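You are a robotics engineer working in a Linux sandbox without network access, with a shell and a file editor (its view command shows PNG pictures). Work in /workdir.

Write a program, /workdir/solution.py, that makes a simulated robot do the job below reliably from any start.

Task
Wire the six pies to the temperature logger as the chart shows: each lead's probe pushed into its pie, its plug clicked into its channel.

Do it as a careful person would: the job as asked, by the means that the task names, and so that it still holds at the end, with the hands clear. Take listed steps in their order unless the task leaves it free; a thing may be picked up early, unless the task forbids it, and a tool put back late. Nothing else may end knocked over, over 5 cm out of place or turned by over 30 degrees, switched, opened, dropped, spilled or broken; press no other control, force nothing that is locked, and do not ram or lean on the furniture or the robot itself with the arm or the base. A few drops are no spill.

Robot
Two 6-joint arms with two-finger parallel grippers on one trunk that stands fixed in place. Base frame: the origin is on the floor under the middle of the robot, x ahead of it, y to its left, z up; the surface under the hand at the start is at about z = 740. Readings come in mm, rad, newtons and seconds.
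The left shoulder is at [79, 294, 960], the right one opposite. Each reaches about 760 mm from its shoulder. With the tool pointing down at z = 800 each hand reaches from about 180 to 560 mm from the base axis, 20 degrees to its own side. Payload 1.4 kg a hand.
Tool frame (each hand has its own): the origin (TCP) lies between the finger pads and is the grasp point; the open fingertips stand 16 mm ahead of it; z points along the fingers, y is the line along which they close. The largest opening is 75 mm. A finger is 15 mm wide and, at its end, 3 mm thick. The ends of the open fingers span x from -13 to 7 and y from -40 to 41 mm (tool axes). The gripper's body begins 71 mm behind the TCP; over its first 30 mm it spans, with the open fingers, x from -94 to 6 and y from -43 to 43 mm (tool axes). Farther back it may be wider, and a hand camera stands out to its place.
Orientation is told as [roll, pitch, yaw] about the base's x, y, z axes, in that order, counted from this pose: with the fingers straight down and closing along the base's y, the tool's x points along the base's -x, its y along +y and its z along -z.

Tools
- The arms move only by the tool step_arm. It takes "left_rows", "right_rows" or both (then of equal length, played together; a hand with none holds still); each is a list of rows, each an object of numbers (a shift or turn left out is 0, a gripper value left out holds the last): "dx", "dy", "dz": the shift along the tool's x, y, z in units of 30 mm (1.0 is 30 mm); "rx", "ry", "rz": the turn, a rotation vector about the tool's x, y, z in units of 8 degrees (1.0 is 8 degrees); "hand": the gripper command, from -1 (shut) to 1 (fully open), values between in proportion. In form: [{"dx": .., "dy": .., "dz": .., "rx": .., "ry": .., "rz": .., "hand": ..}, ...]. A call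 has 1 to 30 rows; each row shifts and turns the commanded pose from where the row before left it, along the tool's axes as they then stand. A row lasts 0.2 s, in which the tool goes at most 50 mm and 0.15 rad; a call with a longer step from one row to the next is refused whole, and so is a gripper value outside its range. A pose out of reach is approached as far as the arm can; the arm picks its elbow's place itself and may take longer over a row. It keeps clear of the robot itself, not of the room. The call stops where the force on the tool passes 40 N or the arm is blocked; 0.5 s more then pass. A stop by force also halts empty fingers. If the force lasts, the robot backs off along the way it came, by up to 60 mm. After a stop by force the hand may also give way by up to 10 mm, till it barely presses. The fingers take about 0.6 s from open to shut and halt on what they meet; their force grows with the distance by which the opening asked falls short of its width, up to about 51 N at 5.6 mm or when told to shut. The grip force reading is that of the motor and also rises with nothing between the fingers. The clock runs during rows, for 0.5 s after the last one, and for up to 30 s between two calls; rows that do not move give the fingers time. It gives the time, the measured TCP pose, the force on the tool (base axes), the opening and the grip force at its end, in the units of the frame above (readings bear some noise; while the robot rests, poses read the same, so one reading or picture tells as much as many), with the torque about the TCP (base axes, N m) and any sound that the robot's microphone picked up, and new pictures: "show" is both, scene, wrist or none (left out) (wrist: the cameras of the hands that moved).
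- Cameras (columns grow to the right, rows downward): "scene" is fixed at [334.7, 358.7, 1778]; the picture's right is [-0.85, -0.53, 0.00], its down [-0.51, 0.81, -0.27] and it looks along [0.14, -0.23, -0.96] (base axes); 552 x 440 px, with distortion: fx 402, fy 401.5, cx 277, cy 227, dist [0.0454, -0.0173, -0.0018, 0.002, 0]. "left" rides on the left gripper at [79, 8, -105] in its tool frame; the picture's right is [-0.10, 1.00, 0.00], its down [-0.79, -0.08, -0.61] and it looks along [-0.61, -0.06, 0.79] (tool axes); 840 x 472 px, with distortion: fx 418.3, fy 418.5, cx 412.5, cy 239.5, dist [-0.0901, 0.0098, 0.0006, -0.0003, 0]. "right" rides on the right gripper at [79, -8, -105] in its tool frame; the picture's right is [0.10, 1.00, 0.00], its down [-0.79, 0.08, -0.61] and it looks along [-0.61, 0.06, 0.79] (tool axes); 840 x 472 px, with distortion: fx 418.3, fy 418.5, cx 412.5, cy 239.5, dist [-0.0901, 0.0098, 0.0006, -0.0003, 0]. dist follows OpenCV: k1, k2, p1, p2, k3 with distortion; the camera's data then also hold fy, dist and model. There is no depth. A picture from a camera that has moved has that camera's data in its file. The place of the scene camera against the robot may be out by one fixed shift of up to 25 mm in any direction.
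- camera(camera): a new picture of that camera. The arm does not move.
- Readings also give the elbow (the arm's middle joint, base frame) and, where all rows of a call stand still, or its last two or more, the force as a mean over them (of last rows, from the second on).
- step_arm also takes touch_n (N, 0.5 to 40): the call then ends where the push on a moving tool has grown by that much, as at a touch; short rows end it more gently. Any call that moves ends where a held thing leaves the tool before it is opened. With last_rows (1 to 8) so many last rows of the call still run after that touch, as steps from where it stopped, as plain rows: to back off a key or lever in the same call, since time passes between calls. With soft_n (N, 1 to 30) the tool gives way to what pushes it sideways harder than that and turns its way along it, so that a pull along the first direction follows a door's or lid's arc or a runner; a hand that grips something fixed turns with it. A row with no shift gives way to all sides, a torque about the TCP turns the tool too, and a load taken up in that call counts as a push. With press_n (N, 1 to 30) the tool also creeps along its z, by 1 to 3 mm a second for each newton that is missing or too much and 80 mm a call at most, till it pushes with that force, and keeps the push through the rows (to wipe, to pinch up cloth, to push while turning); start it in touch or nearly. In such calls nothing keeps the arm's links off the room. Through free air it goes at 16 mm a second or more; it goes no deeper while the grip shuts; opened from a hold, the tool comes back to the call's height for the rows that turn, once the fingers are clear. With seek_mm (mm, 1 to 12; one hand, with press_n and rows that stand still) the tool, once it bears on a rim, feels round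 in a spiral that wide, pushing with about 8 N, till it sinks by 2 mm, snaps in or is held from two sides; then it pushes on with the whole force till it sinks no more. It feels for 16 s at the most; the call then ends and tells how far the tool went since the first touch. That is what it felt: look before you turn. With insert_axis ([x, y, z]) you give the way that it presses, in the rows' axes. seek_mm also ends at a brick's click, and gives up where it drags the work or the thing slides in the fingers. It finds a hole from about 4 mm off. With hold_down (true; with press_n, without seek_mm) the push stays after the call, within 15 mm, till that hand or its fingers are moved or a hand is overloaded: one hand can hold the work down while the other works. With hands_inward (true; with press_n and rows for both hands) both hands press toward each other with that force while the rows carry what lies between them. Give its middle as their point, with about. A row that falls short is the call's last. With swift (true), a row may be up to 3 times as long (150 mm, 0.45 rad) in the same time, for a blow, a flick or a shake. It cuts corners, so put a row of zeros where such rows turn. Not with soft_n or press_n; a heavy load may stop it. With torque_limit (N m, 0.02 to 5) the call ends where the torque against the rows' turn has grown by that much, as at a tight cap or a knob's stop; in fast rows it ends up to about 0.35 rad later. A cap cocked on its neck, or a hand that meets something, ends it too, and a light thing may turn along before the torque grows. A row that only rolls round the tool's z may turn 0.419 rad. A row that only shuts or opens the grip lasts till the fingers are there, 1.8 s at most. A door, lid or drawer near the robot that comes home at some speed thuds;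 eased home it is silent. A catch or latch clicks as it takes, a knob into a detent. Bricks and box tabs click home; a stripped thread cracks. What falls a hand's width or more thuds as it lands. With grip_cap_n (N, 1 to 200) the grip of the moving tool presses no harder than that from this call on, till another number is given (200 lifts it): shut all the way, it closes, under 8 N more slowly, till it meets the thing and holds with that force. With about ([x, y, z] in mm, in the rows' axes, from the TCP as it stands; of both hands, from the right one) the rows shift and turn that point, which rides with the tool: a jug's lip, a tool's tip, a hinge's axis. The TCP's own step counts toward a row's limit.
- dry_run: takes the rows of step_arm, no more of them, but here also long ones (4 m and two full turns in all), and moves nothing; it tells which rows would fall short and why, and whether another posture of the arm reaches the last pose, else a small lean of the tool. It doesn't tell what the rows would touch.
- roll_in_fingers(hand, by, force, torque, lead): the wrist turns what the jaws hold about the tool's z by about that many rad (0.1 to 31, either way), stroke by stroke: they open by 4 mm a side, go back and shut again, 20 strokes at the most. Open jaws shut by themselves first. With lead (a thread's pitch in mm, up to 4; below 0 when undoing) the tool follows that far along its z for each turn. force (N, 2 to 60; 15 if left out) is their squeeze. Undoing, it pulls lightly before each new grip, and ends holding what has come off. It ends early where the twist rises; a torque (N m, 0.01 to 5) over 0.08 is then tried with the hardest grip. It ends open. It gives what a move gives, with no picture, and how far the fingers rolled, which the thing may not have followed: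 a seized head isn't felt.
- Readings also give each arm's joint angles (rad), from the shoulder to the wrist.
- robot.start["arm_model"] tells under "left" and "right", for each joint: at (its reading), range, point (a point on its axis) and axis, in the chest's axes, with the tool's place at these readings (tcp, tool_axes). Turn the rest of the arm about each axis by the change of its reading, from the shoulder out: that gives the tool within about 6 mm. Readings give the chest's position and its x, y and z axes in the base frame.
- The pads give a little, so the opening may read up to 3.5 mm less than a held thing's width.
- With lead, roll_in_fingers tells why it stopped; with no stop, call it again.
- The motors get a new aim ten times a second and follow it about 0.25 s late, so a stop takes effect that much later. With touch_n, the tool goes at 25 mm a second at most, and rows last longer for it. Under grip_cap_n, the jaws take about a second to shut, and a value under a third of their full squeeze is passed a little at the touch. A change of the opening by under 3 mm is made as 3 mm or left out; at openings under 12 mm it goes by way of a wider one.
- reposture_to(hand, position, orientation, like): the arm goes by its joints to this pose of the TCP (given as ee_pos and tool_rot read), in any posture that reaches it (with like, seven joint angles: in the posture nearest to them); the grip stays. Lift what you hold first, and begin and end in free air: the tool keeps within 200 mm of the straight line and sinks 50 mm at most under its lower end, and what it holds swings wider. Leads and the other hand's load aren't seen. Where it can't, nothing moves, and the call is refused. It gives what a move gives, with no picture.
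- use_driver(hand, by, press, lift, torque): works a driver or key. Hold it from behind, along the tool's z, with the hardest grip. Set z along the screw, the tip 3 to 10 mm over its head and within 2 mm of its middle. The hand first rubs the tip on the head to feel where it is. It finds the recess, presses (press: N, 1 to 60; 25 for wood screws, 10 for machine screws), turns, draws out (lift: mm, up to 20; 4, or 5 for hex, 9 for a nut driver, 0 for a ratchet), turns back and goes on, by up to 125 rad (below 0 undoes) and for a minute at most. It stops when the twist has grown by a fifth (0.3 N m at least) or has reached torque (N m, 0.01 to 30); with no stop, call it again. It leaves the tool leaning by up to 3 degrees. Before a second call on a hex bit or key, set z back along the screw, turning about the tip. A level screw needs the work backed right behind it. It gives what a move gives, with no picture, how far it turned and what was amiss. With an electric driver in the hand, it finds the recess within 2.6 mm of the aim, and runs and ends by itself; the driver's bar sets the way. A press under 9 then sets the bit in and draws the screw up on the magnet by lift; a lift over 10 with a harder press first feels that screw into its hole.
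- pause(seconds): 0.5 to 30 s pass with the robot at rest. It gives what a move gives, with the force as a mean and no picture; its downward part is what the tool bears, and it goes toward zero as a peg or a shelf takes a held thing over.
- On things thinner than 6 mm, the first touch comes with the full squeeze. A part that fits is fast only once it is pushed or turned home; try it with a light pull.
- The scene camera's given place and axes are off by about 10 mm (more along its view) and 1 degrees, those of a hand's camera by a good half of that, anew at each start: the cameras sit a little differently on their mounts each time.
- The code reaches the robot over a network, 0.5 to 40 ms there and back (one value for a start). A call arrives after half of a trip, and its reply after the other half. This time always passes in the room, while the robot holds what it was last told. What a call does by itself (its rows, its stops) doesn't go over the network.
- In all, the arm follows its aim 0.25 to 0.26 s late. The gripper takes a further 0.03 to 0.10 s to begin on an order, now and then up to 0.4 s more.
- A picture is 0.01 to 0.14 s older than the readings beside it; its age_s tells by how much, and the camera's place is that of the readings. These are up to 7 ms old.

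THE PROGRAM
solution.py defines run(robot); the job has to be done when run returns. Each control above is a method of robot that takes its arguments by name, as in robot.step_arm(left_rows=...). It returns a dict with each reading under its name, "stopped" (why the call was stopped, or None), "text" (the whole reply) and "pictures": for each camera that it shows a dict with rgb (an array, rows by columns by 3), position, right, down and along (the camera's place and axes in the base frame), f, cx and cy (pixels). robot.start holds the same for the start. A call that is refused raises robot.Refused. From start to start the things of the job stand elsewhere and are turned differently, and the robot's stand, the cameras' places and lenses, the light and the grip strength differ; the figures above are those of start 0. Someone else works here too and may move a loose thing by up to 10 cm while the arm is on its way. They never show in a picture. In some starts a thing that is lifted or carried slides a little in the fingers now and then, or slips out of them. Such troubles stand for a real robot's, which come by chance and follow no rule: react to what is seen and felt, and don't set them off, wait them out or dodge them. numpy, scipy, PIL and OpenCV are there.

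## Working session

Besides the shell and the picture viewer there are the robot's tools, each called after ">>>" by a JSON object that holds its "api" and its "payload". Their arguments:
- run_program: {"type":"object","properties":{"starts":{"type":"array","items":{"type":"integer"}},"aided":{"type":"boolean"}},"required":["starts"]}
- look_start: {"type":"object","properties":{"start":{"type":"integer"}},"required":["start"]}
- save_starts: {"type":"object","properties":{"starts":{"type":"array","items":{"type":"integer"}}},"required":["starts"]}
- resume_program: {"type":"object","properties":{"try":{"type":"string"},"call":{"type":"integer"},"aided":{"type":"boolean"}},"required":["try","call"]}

Start 0 reads:
t: 0.0
left_ee_pos: [343.4, 198.4, 978.7]
left_tool_rot: [0.005, -0.007, 0.004]
left_force: [-0.2, 0.3, 0.0]
left_ft_torque: [-0.01, -0.03, 0.03]
left_width: 74.9
left_gripper_force: 0.0
left_joint angles: [0.304, 0.265, 0.0, 1.527, 1.344, 1.578, 0.305]
left_elbow: [145.0, 273.0, 1215.0]
right_ee_pos: [269.3, -39.6, 1004.3]
right_tool_rot: [0.004, 0.002, 0.002]
right_force: [-0.8, -0.2, -0.3]
right_ft_torque: [0.01, 0.01, -0.01]
right_width: 74.9
right_gripper_force: 0.0
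right_joint angles: [0.798, 0.363, 0.0, 1.299, 1.48, 1.566, 0.796]
right_elbow: [138.9, -219.0, 1206.8]
chest position: [0.1, 0.2, 960.1]
chest axes: [[1.0, 0.0, 0.0], [0.0, 1.0, 0.0], [0.0, 0.0, 1.0]]
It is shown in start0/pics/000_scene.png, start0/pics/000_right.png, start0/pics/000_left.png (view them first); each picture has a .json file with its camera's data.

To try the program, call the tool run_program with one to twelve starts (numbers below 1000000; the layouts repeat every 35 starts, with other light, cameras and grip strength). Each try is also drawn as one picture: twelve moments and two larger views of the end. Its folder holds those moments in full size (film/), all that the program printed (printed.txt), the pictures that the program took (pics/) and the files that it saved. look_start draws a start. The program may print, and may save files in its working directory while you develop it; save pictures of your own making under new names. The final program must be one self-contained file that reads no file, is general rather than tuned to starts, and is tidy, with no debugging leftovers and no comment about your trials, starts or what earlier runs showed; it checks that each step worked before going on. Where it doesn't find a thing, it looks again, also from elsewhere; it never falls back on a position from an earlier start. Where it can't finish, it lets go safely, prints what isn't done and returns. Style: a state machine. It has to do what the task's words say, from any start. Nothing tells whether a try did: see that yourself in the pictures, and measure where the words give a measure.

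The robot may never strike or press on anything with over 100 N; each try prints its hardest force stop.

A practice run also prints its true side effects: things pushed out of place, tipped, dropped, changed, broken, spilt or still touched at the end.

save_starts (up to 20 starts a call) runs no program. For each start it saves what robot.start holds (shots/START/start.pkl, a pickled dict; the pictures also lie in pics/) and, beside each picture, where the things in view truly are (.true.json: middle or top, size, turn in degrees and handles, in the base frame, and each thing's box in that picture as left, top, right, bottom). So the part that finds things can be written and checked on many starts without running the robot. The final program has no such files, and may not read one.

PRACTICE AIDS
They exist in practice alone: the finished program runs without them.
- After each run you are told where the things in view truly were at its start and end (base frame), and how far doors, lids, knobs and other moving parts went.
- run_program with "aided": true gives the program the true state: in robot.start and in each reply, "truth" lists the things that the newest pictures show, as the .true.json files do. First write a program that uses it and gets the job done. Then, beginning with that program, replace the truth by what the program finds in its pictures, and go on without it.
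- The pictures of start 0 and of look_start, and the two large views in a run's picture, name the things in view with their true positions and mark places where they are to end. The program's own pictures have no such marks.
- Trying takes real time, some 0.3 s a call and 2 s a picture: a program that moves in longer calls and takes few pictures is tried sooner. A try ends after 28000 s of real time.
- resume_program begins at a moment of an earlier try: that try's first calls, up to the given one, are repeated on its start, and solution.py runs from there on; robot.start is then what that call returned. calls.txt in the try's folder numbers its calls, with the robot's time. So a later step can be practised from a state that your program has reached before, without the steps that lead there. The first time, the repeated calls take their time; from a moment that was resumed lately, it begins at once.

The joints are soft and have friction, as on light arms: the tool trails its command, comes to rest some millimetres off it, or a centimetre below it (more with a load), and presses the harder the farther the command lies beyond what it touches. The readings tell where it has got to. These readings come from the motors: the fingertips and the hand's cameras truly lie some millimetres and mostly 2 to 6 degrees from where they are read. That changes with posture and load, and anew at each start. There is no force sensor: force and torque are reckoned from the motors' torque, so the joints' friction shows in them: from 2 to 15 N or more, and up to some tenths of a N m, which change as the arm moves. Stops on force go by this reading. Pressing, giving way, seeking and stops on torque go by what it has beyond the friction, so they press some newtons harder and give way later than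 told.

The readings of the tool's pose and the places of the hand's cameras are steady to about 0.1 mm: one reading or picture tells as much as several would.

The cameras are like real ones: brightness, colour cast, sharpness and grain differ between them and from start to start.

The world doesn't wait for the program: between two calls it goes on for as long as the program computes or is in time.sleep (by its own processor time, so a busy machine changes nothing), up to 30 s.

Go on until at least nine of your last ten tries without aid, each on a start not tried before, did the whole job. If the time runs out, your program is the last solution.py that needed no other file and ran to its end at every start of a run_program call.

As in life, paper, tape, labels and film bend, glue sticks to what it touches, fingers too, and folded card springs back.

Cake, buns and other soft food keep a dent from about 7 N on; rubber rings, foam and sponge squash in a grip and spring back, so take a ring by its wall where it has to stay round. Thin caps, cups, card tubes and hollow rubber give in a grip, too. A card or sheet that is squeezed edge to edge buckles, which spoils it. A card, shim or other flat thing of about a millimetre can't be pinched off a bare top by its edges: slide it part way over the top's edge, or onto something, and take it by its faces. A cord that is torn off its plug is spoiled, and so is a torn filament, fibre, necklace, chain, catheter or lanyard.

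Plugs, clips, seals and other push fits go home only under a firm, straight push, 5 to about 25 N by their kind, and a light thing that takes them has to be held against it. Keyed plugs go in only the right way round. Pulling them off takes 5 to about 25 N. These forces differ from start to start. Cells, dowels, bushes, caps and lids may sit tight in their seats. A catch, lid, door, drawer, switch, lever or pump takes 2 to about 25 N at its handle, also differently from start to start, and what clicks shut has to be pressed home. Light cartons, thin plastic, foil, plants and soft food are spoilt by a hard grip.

```bash
cd /workdir; ls -laR . | head -50; cat start0/pics/*.json; nproc; free -g; python3 -c "import cv2, scipy, numpy; print(cv2.__version__, scipy.__version__, numpy.__version__)"
```

```text
.:
total 16
drwxr-xr-x  4 agent agent 4096 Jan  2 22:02 .
drwxr-xr-x 22 root  root  4096 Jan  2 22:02 ..
drwxr-xr-x  2 agent agent 4096 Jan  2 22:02 pics
drwxr-xr-x  3 agent agent 4096 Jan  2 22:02 start0

./pics:
total 8
drwxr-xr-x 2 agent agent 4096 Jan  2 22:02 .
drwxr-xr-x 4 agent agent 4096 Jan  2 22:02 ..

./start0:
total 12
drwxr-xr-x 3 agent agent 4096 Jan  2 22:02 .
drwxr-xr-x 4 agent agent 4096 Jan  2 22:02 ..
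drwxr-xr-x 2 agent agent 4096 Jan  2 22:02 pics

./start0/pics:
total 1516
drwxr-xr-x 2 agent agent   4096 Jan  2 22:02 .
drwxr-xr-x 3 agent agent   4096 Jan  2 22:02 ..
-rw-r--r-- 1 agent agent    275 Jan  1  1970 000_left.json
-rw-r--r-- 1 agent agent 598688 Jan  1  1970 000_left.png
-rw-r--r-- 1 agent agent    274 Jan  1  1970 000_right.json
-rw-r--r-- 1 agent agent 537309 Jan  1  1970 000_right.png
-rw-r--r-- 1 agent agent    272 Jan  1  1970 000_scene.json
-rw-r--r-- 1 agent agent 389068 Jan  1  1970 000_scene.png
{"position": [264.1, 205.9, 1083.7], "right": [0.0939, 0.9956, 0.0068], "down": [0.7844, -0.0781, 0.6152], "along": [0.6131, -0.0524, -0.7883], "f": 418.3, "cx": 412.5, "cy": 239.5, "fy": 418.5, "dist": [-0.0901, 0.0098, 0.0006, -0.0003, 0], "model": "radial", "age_s": 0.03}{"position": [190.1, -47.5, 1109.9], "right": [-0.1008, 0.9949, 0.0057], "down": [0.7891, 0.0764, 0.6095], "along": [0.606, 0.0659, -0.7928], "f": 418.3, "cx": 412.5, "cy": 239.5, "fy": 418.5, "dist": [-0.0901, 0.0098, 0.0006, -0.0003, 0], "model": "radial", "age_s": 0.039}{"position": [334.7, 358.7, 1778.0], "right": [-0.8468, -0.5319, 0.0], "down": [-0.5119, 0.815, -0.2716], "along": [0.1445, -0.23, -0.9624], "f": 402.0, "cx": 277.0, "cy": 227.0, "fy": 401.5, "dist": [0.0454, -0.0173, -0.0018, 0.002, 0], "model": "radial", "age_s": 0.017}2
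               total        used        free      shared  buff/cache   available
Mem:               3           0           3           0           0           3
Swap:              0           0           0
4.12.0 1.16.1 2.3.5
```

View /workdir/start0/pics/000_scene.png

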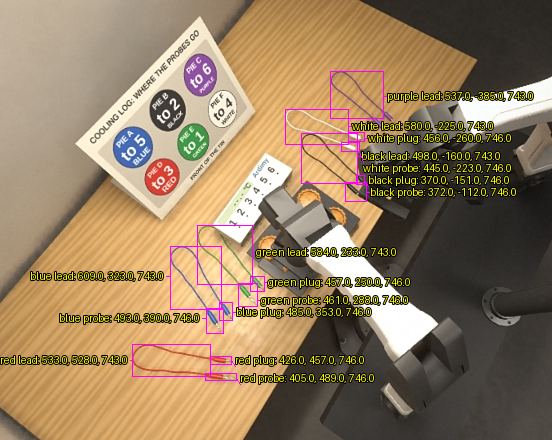

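View /workdir/start0/pics/000_right.png

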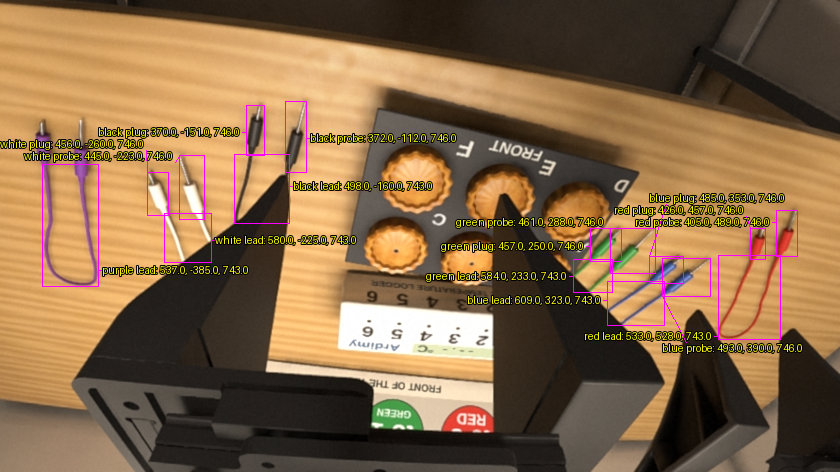

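View /workdir/start0/pics/000_left.png

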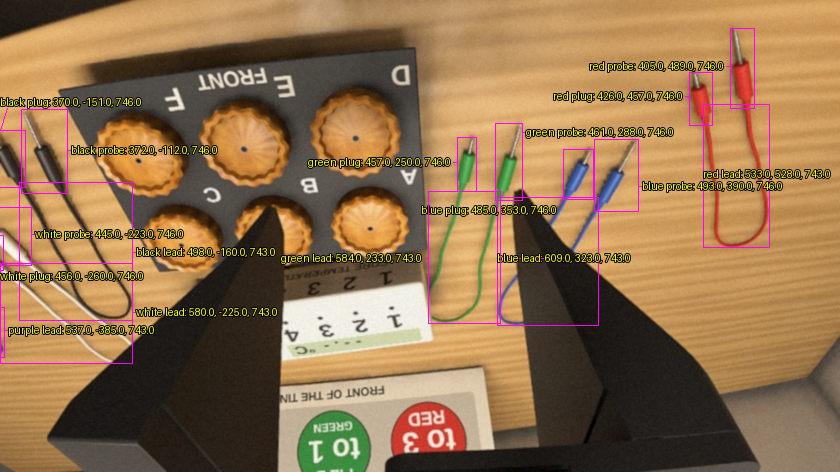

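>>> {"api": "save_starts", "payload": {"starts": [0,1,2,3,4,5,6,7,8,9,10,11,12,13,14,15,16,17,18,19]}}

```text
shots/0: start.pkl, pics/000_scene.true.json, pics/000_right.true.json, pics/000_left.true.json
shots/1: start.pkl, pics/000_scene.true.json, pics/000_right.true.json, pics/000_left.true.json
shots/2: start.pkl, pics/000_scene.true.json, pics/000_right.true.json, pics/000_left.true.json
shots/3: start.pkl, pics/000_scene.true.json, pics/000_right.true.json, pics/000_left.true.json
shots/4: start.pkl, pics/000_scene.true.json, pics/000_right.true.json, pics/000_left.true.json
shots/5: start.pkl, pics/000_scene.true.json, pics/000_right.true.json, pics/000_left.true.json
shots/6: start.pkl, pics/000_scene.true.json, pics/000_right.true.json, pics/000_left.true.json
shots/7: start.pkl, pics/000_scene.true.json, pics/000_right.true.json, pics/000_left.true.json
shots/8: start.pkl, pics/000_scene.true.json, pics/000_right.true.json, pics/000_left.true.json
shots/9: start.pkl, pics/000_scene.true.json, pics/000_right.true.json, pics/000_left.true.json
shots/10: start.pkl, pics/000_scene.true.json, pics/000_right.true.json, pics/000_left.true.json
shots/11: start.pkl, pics/000_scene.true.json, pics/000_right.true.json, pics/000_left.true.json
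shots/12: start.pkl, pics/000_scene.true.json, pics/000_right.true.json, pics/000_left.true.json
shots/13: start.pkl, pics/000_scene.true.json, pics/000_right.true.json, pics/000_left.true.json
shots/14: start.pkl, pics/000_scene.true.json, pics/000_right.true.json, pics/000_left.true.json
shots/15: start.pkl, pics/000_scene.true.json, pics/000_right.true.json, pics/000_left.true.json
shots/16: start.pkl, pics/000_scene.true.json, pics/000_right.true.json, pics/000_left.true.json
shots/17: start.pkl, pics/000_scene.true.json, pics/000_right.true.json, pics/000_left.true.json
shots/18: start.pkl, pics/000_scene.true.json, pics/000_right.true.json, pics/000_left.true.json
shots/19: start.pkl, pics/000_scene.true.json, pics/000_right.true.json, pics/000_left.true.json
```

```bash
cd /workdir; ls -R shots | head -40; cat shots/0/pics/*.true.json
```

```text
shots:
0
1
10
11
12
13
14
15
16
17
18
19
2
3
4
5
6
7
8
9

shots/0:
pics
start.pkl

shots/0/pics:
000_left.json
000_left.png
000_left.true.json
000_right.json
000_right.png
000_right.true.json
000_scene.json
000_scene.png
000_scene.true.json

shots/1:
pics
start.pkl
{"time_s": 0.0, "things": [{"name": "red lead", "centre": [533.0, 528.0, 743.0], "corners": [[437.0, 504.0, 746.0], [448.0, 467.0, 746.0], [613.0, 542.0, 742.0], [604.0, 578.0, 742.0]], "top_z": 746.0, "box": [703, 104, 769, 247]}, {"name": "red probe", "centre": [405.0, 489.0, 746.0], "size": [12.0, 12.0, 76.0], "yaw": -65.0, "tilt": 90, "foot_top_z": [740.0, 752.0], "box": [730, 28, 754, 108]}, {"name": "red plug", "centre": [426.0, 457.0, 746.0], "size": [12.0, 12.0, 52.0], "yaw": -65.0, "tilt": 90, "foot_top_z": [740.0, 752.0], "box": [689, 72, 712, 125]}, {"name": "blue lead", "centre": [609.0, 323.0, 743.0], "corners": [[507.0, 344.0, 746.0], [681.0, 280.0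, 742.0], [692.0, 314.0, 742.0], [527.0, 377.0, 746.0]], "top_z": 746.0, "box": [497, 197, 598, 325]}, {"name": "blue probe", "centre": [493.0, 390.0, 746.0], "size": [12.0, 12.0, 76.0], "yaw": -112.0, "tilt": 90, "foot_top_z": [740.0, 752.0], "box": [594, 139, 638, 211]}, {"name": "blue plug", "centre": [485.0, 353.0, 746.0], "size": [12.0, 12.0, 52.0], "yaw": -112.0, "tilt": 90, "foot_top_z": [740.0, 752.0], "box": [563, 149, 593, 199]}, {"name": "green lead", "centre": [584.0, 233.0, 743.0], "corners": [[480.0, 243.0, 746.0], [653.0, 191.0, 742.0], [666.0, 227.0, 742.0], [496.0, 279.0, 746.0]], "top_z": 746.0, "box": [428, 191, 500, 323]}, {"name": "green probe", "centre": [461.0, 288.0, 746.0], "size": [12.0, 12.0, 76.0], "yaw": -106.0, "tilt": 90, "foot_top_z": [740.0, 752.0], "box": [495, 123, 522, 200]}, {"name": "green plug", "centre": [457.0, 250.0, 746.0], "size": [12.0, 12.0, 52.0], "yaw": -106.0, "tilt": 90, "foot_top_z": [740.0, 752.0], "box": [457, 137, 476, 191]}, {"name": "black lead", "centre": [498.0, -160.0, 743.0], "corners": [[393.0, -156.0, 746.0], [569.0, -198.0, 742.0], [580.0, -161.0, 742.0], [408.0, -120.0, 746.0]], "top_z": 746.0, "box": [19, 182, 132, 320]}, {"name": "black probe", "centre": [372.0, -112.0, 746.0], "size": [12.0, 12.0, 76.0], "yaw": -103.0, "tilt": 90, "foot_top_z": [740.0, 752.0], "box": [21, 109, 67, 193]}, {"name": "black plug", "centre": [370.0, -151.0, 746.0], "size": [12.0, 12.0, 52.0], "yaw": -103.0, "tilt": 90, "foot_top_z": [740.0, 752.0], "box": [-10, 130, 25, 187]}, {"name": "white lead", "centre": [580.0, -225.0, 743.0], "corners": [[481.0, -218.0, 746.0], [480.0, -257.0, 746.0], [660.0, -237.0, 742.0], [657.0, -199.0, 742.0]], "top_z": 746.0, "box": [0, 263, 132, 363]}, {"name": "white probe", "centre": [445.0, -223.0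, 746.0], "size": [12.0, 12.0, 76.0], "yaw": -83.0, "tilt": 90, "foot_top_z": [740.0, 752.0], "box": [-29, 207, 31, 265]}, {"name": "white plug", "centre": [456.0, -260.0, 746.0], "size": [12.0, 12.0, 52.0], "yaw": -83.0, "tilt": 90, "foot_top_z": [740.0, 752.0], "box": [-32, 235, 3, 270]}, {"name": "purple lead", "centre": [537.0, -385.0, 743.0], "corners": [[434.0, -374.0, 746.0], [606.0, -428.0, 742.0], [616.0, -384.0, 742.0], [450.0, -339.0, 746.0]], "top_z": 746.0, "box": [-31, 307, 4, 357]}]}{"time_s": 0.0, "things": [{"name": "red lead", "centre": [533.0, 528.0, 743.0], "corners": [[437.0, 504.0, 746.0], [448.0, 467.0, 746.0], [613.0, 542.0, 742.0], [604.0, 578.0, 742.0]], "top_z": 746.0, "box": [718, 255, 780, 339]}, {"name": "red probe", "centre": [405.0, 489.0, 746.0], "size": [12.0, 12.0, 76.0], "yaw": -65.0, "tilt": 90, "foot_top_z": [740.0, 752.0], "box": [776, 210, 797, 256]}, {"name": "red plug", "centre": [426.0, 457.0, 746.0], "size": [12.0, 12.0, 52.0], "yaw": -65.0, "tilt": 90, "foot_top_z": [740.0, 752.0], "box": [750, 228, 765, 259]}, {"name": "blue lead", "centre": [609.0, 323.0, 743.0], "corners": [[507.0, 344.0, 746.0], [681.0, 280.0, 742.0], [692.0, 314.0, 742.0], [527.0, 377.0, 746.0]], "top_z": 746.0, "box": [607, 281, 664, 325]}, {"name": "blue probe", "centre": [493.0, 390.0, 746.0], "size": [12.0, 12.0, 76.0], "yaw": -112.0, "tilt": 90, "foot_top_z": [740.0, 752.0], "box": [662, 258, 710, 296]}, {"name": "blue plug", "centre": [485.0, 353.0, 746.0], "size": [12.0, 12.0, 52.0], "yaw": -112.0, "tilt": 90, "foot_top_z": [740.0, 752.0], "box": [649, 256, 683, 283]}, {"name": "green lead", "centre": [584.0, 233.0, 743.0], "corners": [[480.0, 243.0, 746.0], [653.0, 191.0, 742.0], [666.0, 227.0, 742.0], [496.0, 279.0, 746.0]], "top_z": 746.0, "box":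 [573, 259, 612, 292]}, {"name": "green probe", "centre": [461.0, 288.0, 746.0], "size": [12.0, 12.0, 76.0], "yaw": -106.0, "tilt": 90, "foot_top_z": [740.0, 752.0], "box": [610, 228, 655, 273]}, {"name": "green plug", "centre": [457.0, 250.0, 746.0], "size": [12.0, 12.0, 52.0], "yaw": -106.0, "tilt": 90, "foot_top_z": [740.0, 752.0], "box": [590, 228, 621, 261]}, {"name": "black lead", "centre": [498.0, -160.0, 743.0], "corners": [[393.0, -156.0, 746.0], [569.0, -198.0, 742.0], [580.0, -161.0, 742.0], [408.0, -120.0, 746.0]], "top_z": 746.0, "box": [234, 154, 289, 223]}, {"name": "black probe", "centre": [372.0, -112.0, 746.0], "size": [12.0, 12.0, 76.0], "yaw": -103.0, "tilt": 90, "foot_top_z": [740.0, 752.0], "box": [285, 101, 306, 172]}, {"name": "black plug", "centre": [370.0, -151.0, 746.0], "size": [12.0, 12.0, 52.0], "yaw": -103.0, "tilt": 90, "foot_top_z": [740.0, 752.0], "box": [246, 105, 264, 155]}, {"name": "white lead", "centre": [580.0, -225.0, 743.0], "corners": [[481.0, -218.0, 746.0], [480.0, -257.0, 746.0], [660.0, -237.0, 742.0], [657.0, -199.0, 742.0]], "top_z": 746.0, "box": [164, 213, 211, 262]}, {"name": "white probe", "centre": [445.0, -223.0, 746.0], "size": [12.0, 12.0, 76.0], "yaw": -83.0, "tilt": 90, "foot_top_z": [740.0, 752.0], "box": [179, 155, 204, 219]}, {"name": "white plug", "centre": [456.0, -260.0, 746.0], "size": [12.0, 12.0, 52.0], "yaw": -83.0, "tilt": 90, "foot_top_z": [740.0, 752.0], "box": [147, 172, 168, 215]}, {"name": "purple lead", "centre": [537.0, -385.0, 743.0], "corners": [[434.0, -374.0, 746.0], [606.0, -428.0, 742.0], [616.0, -384.0, 742.0], [450.0, -339.0, 746.0]], "top_z": 746.0, "box": [42, 164, 98, 286]}]}{"time_s": 0.0, "things": [{"name": "red lead", "centre": [533.0, 528.0, 743.0], "corners": [[437.0, 504.0, 746.0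], [448.0, 467.0, 746.0], [613.0, 542.0, 742.0], [604.0, 578.0, 742.0]], "top_z": 746.0, "box": [132, 344, 210, 376]}, {"name": "red probe", "centre": [405.0, 489.0, 746.0], "size": [12.0, 12.0, 76.0], "yaw": -65.0, "tilt": 90, "foot_top_z": [740.0, 752.0], "box": [205, 373, 236, 380]}, {"name": "red plug", "centre": [426.0, 457.0, 746.0], "size": [12.0, 12.0, 52.0], "yaw": -65.0, "tilt": 90, "foot_top_z": [740.0, 752.0], "box": [210, 356, 231, 364]}, {"name": "blue lead", "centre": [609.0, 323.0, 743.0], "corners": [[507.0, 344.0, 746.0], [681.0, 280.0, 742.0], [692.0, 314.0, 742.0], [527.0, 377.0, 746.0]], "top_z": 746.0, "box": [170, 246, 221, 309]}, {"name": "blue probe", "centre": [493.0, 390.0, 746.0], "size": [12.0, 12.0, 76.0], "yaw": -112.0, "tilt": 90, "foot_top_z": [740.0, 752.0], "box": [206, 308, 223, 333]}, {"name": "blue plug", "centre": [485.0, 353.0, 746.0], "size": [12.0, 12.0, 52.0], "yaw": -112.0, "tilt": 90, "foot_top_z": [740.0, 752.0], "box": [219, 302, 232, 320]}, {"name": "green lead", "centre": [584.0, 233.0, 743.0], "corners": [[480.0, 243.0, 746.0], [653.0, 191.0, 742.0], [666.0, 227.0, 742.0], [496.0, 279.0, 746.0]], "top_z": 746.0, "box": [197, 225, 252, 284]}, {"name": "green probe", "centre": [461.0, 288.0, 746.0], "size": [12.0, 12.0, 76.0], "yaw": -106.0, "tilt": 90, "foot_top_z": [740.0, 752.0], "box": [238, 283, 257, 306]}, {"name": "green plug", "centre": [457.0, 250.0, 746.0], "size": [12.0, 12.0, 52.0], "yaw": -106.0, "tilt": 90, "foot_top_z": [740.0, 752.0], "box": [250, 276, 264, 291]}, {"name": "black lead", "centre": [498.0, -160.0, 743.0], "corners": [[393.0, -156.0, 746.0], [569.0, -198.0, 742.0], [580.0, -161.0, 742.0], [408.0, -120.0, 746.0]], "top_z": 746.0, "box": [301, 133, 357, 183]}, {"name": "black probe", "centre": [372.0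, -112.0, 746.0], "size": [12.0, 12.0, 76.0], "yaw": -103.0, "tilt": 90, "foot_top_z": [740.0, 752.0], "box": [345, 182, 366, 201]}, {"name": "black plug", "centre": [370.0, -151.0, 746.0], "size": [12.0, 12.0, 52.0], "yaw": -103.0, "tilt": 90, "foot_top_z": [740.0, 752.0], "box": [356, 175, 364, 184]}, {"name": "white lead", "centre": [580.0, -225.0, 743.0], "corners": [[481.0, -218.0, 746.0], [480.0, -257.0, 746.0], [660.0, -237.0, 742.0], [657.0, -199.0, 742.0]], "top_z": 746.0, "box": [285, 109, 348, 144]}, {"name": "white probe", "centre": [445.0, -223.0, 746.0], "size": [12.0, 12.0, 76.0], "yaw": -83.0, "tilt": 90, "foot_top_z": [740.0, 752.0], "box": [341, 142, 359, 151]}, {"name": "white plug", "centre": [456.0, -260.0, 746.0], "size": [12.0, 12.0, 52.0], "yaw": -83.0, "tilt": 90, "foot_top_z": [740.0, 752.0], "box": [348, 132, 364, 141]}, {"name": "purple lead", "centre": [537.0, -385.0, 743.0], "corners": [[434.0, -374.0, 746.0], [606.0, -428.0, 742.0], [616.0, -384.0, 742.0], [450.0, -339.0, 746.0]], "top_z": 746.0, "box": [330, 71, 383, 118]}]}
```

>>> {"api": "save_starts", "payload": {"starts": [20,21,22,23,24,25,26,27,28,29,30,31,32,33,34,35,36,37,38,39]}}

```text
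shots/20: start.pkl, pics/000_scene.true.json, pics/000_right.true.json, pics/000_left.true.json
shots/21: start.pkl, pics/000_scene.true.json, pics/000_right.true.json, pics/000_left.true.json
shots/22: start.pkl, pics/000_scene.true.json, pics/000_right.true.json, pics/000_left.true.json
shots/23: start.pkl, pics/000_scene.true.json, pics/000_right.true.json, pics/000_left.true.json
shots/24: start.pkl, pics/000_scene.true.json, pics/000_right.true.json, pics/000_left.true.json
shots/25: start.pkl, pics/000_scene.true.json, pics/000_right.true.json, pics/000_left.true.json
shots/26: start.pkl, pics/000_scene.true.json, pics/000_right.true.json, pics/000_left.true.json
shots/27: start.pkl, pics/000_scene.true.json, pics/000_right.true.json, pics/000_left.true.json
shots/28: start.pkl, pics/000_scene.true.json, pics/000_right.true.json, pics/000_left.true.json
shots/29: start.pkl, pics/000_scene.true.json, pics/000_right.true.json, pics/000_left.true.json
shots/30: start.pkl, pics/000_scene.true.json, pics/000_right.true.json, pics/000_left.true.json
shots/31: start.pkl, pics/000_scene.true.json, pics/000_right.true.json, pics/000_left.true.json
shots/32: start.pkl, pics/000_scene.true.json, pics/000_right.true.json, pics/000_left.true.json
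shots/33: start.pkl, pics/000_scene.true.json, pics/000_right.true.json, pics/000_left.true.json
shots/34: start.pkl, pics/000_scene.true.json, pics/000_right.true.json, pics/000_left.true.json
shots/35: start.pkl, pics/000_scene.true.json, pics/000_right.true.json, pics/000_left.true.json
shots/36: start.pkl, pics/000_scene.true.json, pics/000_right.true.json, pics/000_left.true.json
shots/37: start.pkl, pics/000_scene.true.json, pics/000_right.true.json, pics/000_left.true.json
shots/38: start.pkl, pics/000_scene.true.json, pics/000_right.true.json, pics/000_left.true.json
shots/39: start.pkl, pics/000_scene.true.json, pics/000_right.true.json, pics/000_left.true.json
```

```bash
cd /workdir; python3 -c "
import pickle, numpy as np
s=pickle.load(open('shots/0/start.pkl','rb'))
for k,v in s.items():
    if k=='pictures':
        for c,p in v.items(): print(c,{a:(b if a!='rgb' else b.shape) for a,b in p.items()})
    else: print(k,':',v)
"
mkdir -p tmp
python3 -c "
import cv2, numpy as np
for g in range(2):
    ims=[cv2.imread(f'shots/{i}/pics/000_scene.png') for i in range(g*9,g*9+9)]
    print([i.shape for i in ims])
    ims=[cv2.resize(i,(552,440)) for i in ims]
    cv2.imwrite(f'tmp/sc{g}.png',np.vstack([np.hstack(ims[r*3:r*3+3]) for r in range(3)]))
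"; pip list 2>/dev/null
```

```text
stopped : None
text : t: 0.0
left_ee_pos: [343.4, 198.4, 978.7]
left_tool_rot: [0.005, -0.007, 0.004]
left_force: [-0.2, 0.3, 0.0]
left_ft_torque: [-0.01, -0.03, 0.03]
left_width: 74.9
left_gripper_force: 0.0
left_joint angles: [0.304, 0.265, 0.0, 1.527, 1.344, 1.578, 0.305]
left_elbow: [145.0, 273.0, 1215.0]
right_ee_pos: [269.3, -39.6, 1004.3]
right_tool_rot: [0.004, 0.002, 0.002]
right_force: [-0.8, -0.2, -0.3]
right_ft_torque: [0.01, 0.01, -0.01]
right_width: 74.9
right_gripper_force: 0.0
right_joint angles: [0.798, 0.363, 0.0, 1.299, 1.48, 1.566, 0.796]
right_elbow: [138.9, -219.0, 1206.8]
chest position: [0.1, 0.2, 960.1]
chest axes: [[1.0, 0.0, 0.0], [0.0, 1.0, 0.0], [0.0, 0.0, 1.0]]
t : 0.0
left_ee_pos : [343.4, 198.4, 978.7]
left_tool_rot : [0.005, -0.007, 0.004]
left_force : [-0.2, 0.3, 0.0]
left_ft_torque : [-0.01, -0.03, 0.03]
left_width : 74.9
left_gripper_force : 0.0
left_joint angles : [0.304, 0.265, 0.0, 1.527, 1.344, 1.578, 0.305]
left_elbow : [145.0, 273.0, 1215.0]
right_ee_pos : [269.3, -39.6, 1004.3]
right_tool_rot : [0.004, 0.002, 0.002]
right_force : [-0.8, -0.2, -0.3]
right_ft_torque : [0.01, 0.01, -0.01]
right_width : 74.9
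right_gripper_force : 0.0
right_joint angles : [0.798, 0.363, 0.0, 1.299, 1.48, 1.566, 0.796]
right_elbow : [138.9, -219.0, 1206.8]
chest position : [0.1, 0.2, 960.1]
chest axes : [[1.0, 0.0, 0.0], [0.0, 1.0, 0.0], [0.0, 0.0, 1.0]]
scene {'position': array([ 334.7,  358.7, 1778. ]), 'right': array([-0.8468, -0.5319,  0.    ]), 'down': array([-0.5119,  0.815 , -0.2716]), 'along': array([ 0.1445, -0.23  , -0.9624]), 'f': 402.0, 'cx': 277.0, 'cy': 227.0, 'fy': 401.5, 'dist': array([ 0.0454, -0.0173, -0.0018,  0.002 ,  0.    ]), 'model': 'radial', 'age_s': 0.017, 'rgb': (440, 552, 3)}
right {'position': array([ 190.1,  -47.5, 1109.9]), 'right': array([-0.1008,  0.9949,  0.0057]), 'down': array([0.7891, 0.0764, 0.6095]), 'along': array([ 0.606 ,  0.0659, -0.7928]), 'f': 418.3, 'cx': 412.5, 'cy': 239.5, 'fy': 418.5, 'dist': array([-0.0901,  0.0098,  0.0006, -0.0003,  0.    ]), 'model': 'radial', 'age_s': 0.039, 'rgb': (472, 840, 3)}
left {'position': array([ 264.1,  205.9, 1083.7]), 'right': array([0.0939, 0.9956, 0.0068]), 'down': array([ 0.7844, -0.0781,  0.6152]), 'along': array([ 0.6131, -0.0524, -0.7883]), 'f': 418.3, 'cx': 412.5, 'cy': 239.5, 'fy': 418.5, 'dist': array([-0.0901,  0.0098,  0.0006, -0.0003,  0.    ]), 'model': 'radial', 'age_s': 0.03, 'rgb': (472, 840, 3)}
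arm_model : {'left': {'at': [0.30316, 0.26599, 0.0, 1.52681, 1.34425, 1.57743, 0.30596], 'range': [[-2.58309, 3.01942], [-1.53589, 2.05949], [0.0, 0.0], [0.03491, 3.05433], [-1.53589, 1.53589], [0.03491, 3.10669], [-2.05949, 2.05949]], 'point': [[60.0, 300.0, -40.9], [79.1, 294.0, 0.0], [79.1, 294.0, 0.0], [145.3, 273.3, 254.7], [386.0, 198.0, 259.3], [424.0, 186.1, 185.5], [386.5, 198.1, 150.0]], 'axis': [[0.0, 0.0, -1.0], [0.2986, 0.9544, 0.0], [0.0, 0.0, 0.0], [0.2986, 0.9544, 0.0], [0.2986, 0.9544, 0.0], [0.9544, -0.2986, 0.0045], [-0.0063, -0.005, 1.0]], 'slides': [False, False, False, False, False, False, False], 'tcp': [343.4, 198.6, 18.7], 'tool_axes': [[-1.0, -0.0028, -0.0063], [-0.0028, 1.0, 0.0049], [0.0063, 0.005, -1.0]]}, 'right': {'at': [0.79727, 0.36285, 0.0, 1.298, 1.47934, 1.56626, 0.79517], 'range': [[-2.58309, 3.01942], [-1.53589, 2.05949], [0.0, 0.0], [0.03491, 3.05433], [-1.53589, 1.53589], [0.03491, 3.10669], [-2.05949, 2.05949]], 'point': [[60.0, -300.0, -40.9], [74.0, -285.7, 0.0], [74.0, -285.7, 0.0], [139.4, -218.6, 246.8], [313.7, -40.2, 284.5], [341.4, -11.9, 210.6], [313.7, -40.0, 175.2]], 'axis': [[0.0, 0.0, 1.0], [-0.7154, 0.6987, 0.0], [0.0, 0.0, 0.0], [-0.7154, 0.6987, 0.0], [-0.7154, 0.6987, 0.0], [-0.6987, -0.7154, -0.0014], [-0.0022, 0.0041, -1.0]], 'slides': [False, False, False, False, False, False, False], 'tcp': [269.4, -39.6, 44.3], 'tool_axes': [[-1.0, -0.0021, 0.0022], [-0.0021, 1.0, 0.0041], [-0.0022, 0.0041, -1.0]]}}
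[(440, 552, 3), (440, 552, 3), (440, 552, 3), (440, 552, 3), (440, 552, 3), (440, 552, 3), (440, 552, 3), (440, 552, 3), (440, 552, 3)]
[(440, 552, 3), (440, 552, 3), (440, 552, 3), (440, 552, 3), (440, 552, 3), (440, 552, 3), (440, 552, 3), (440, 552, 3), (440, 552, 3)]
```

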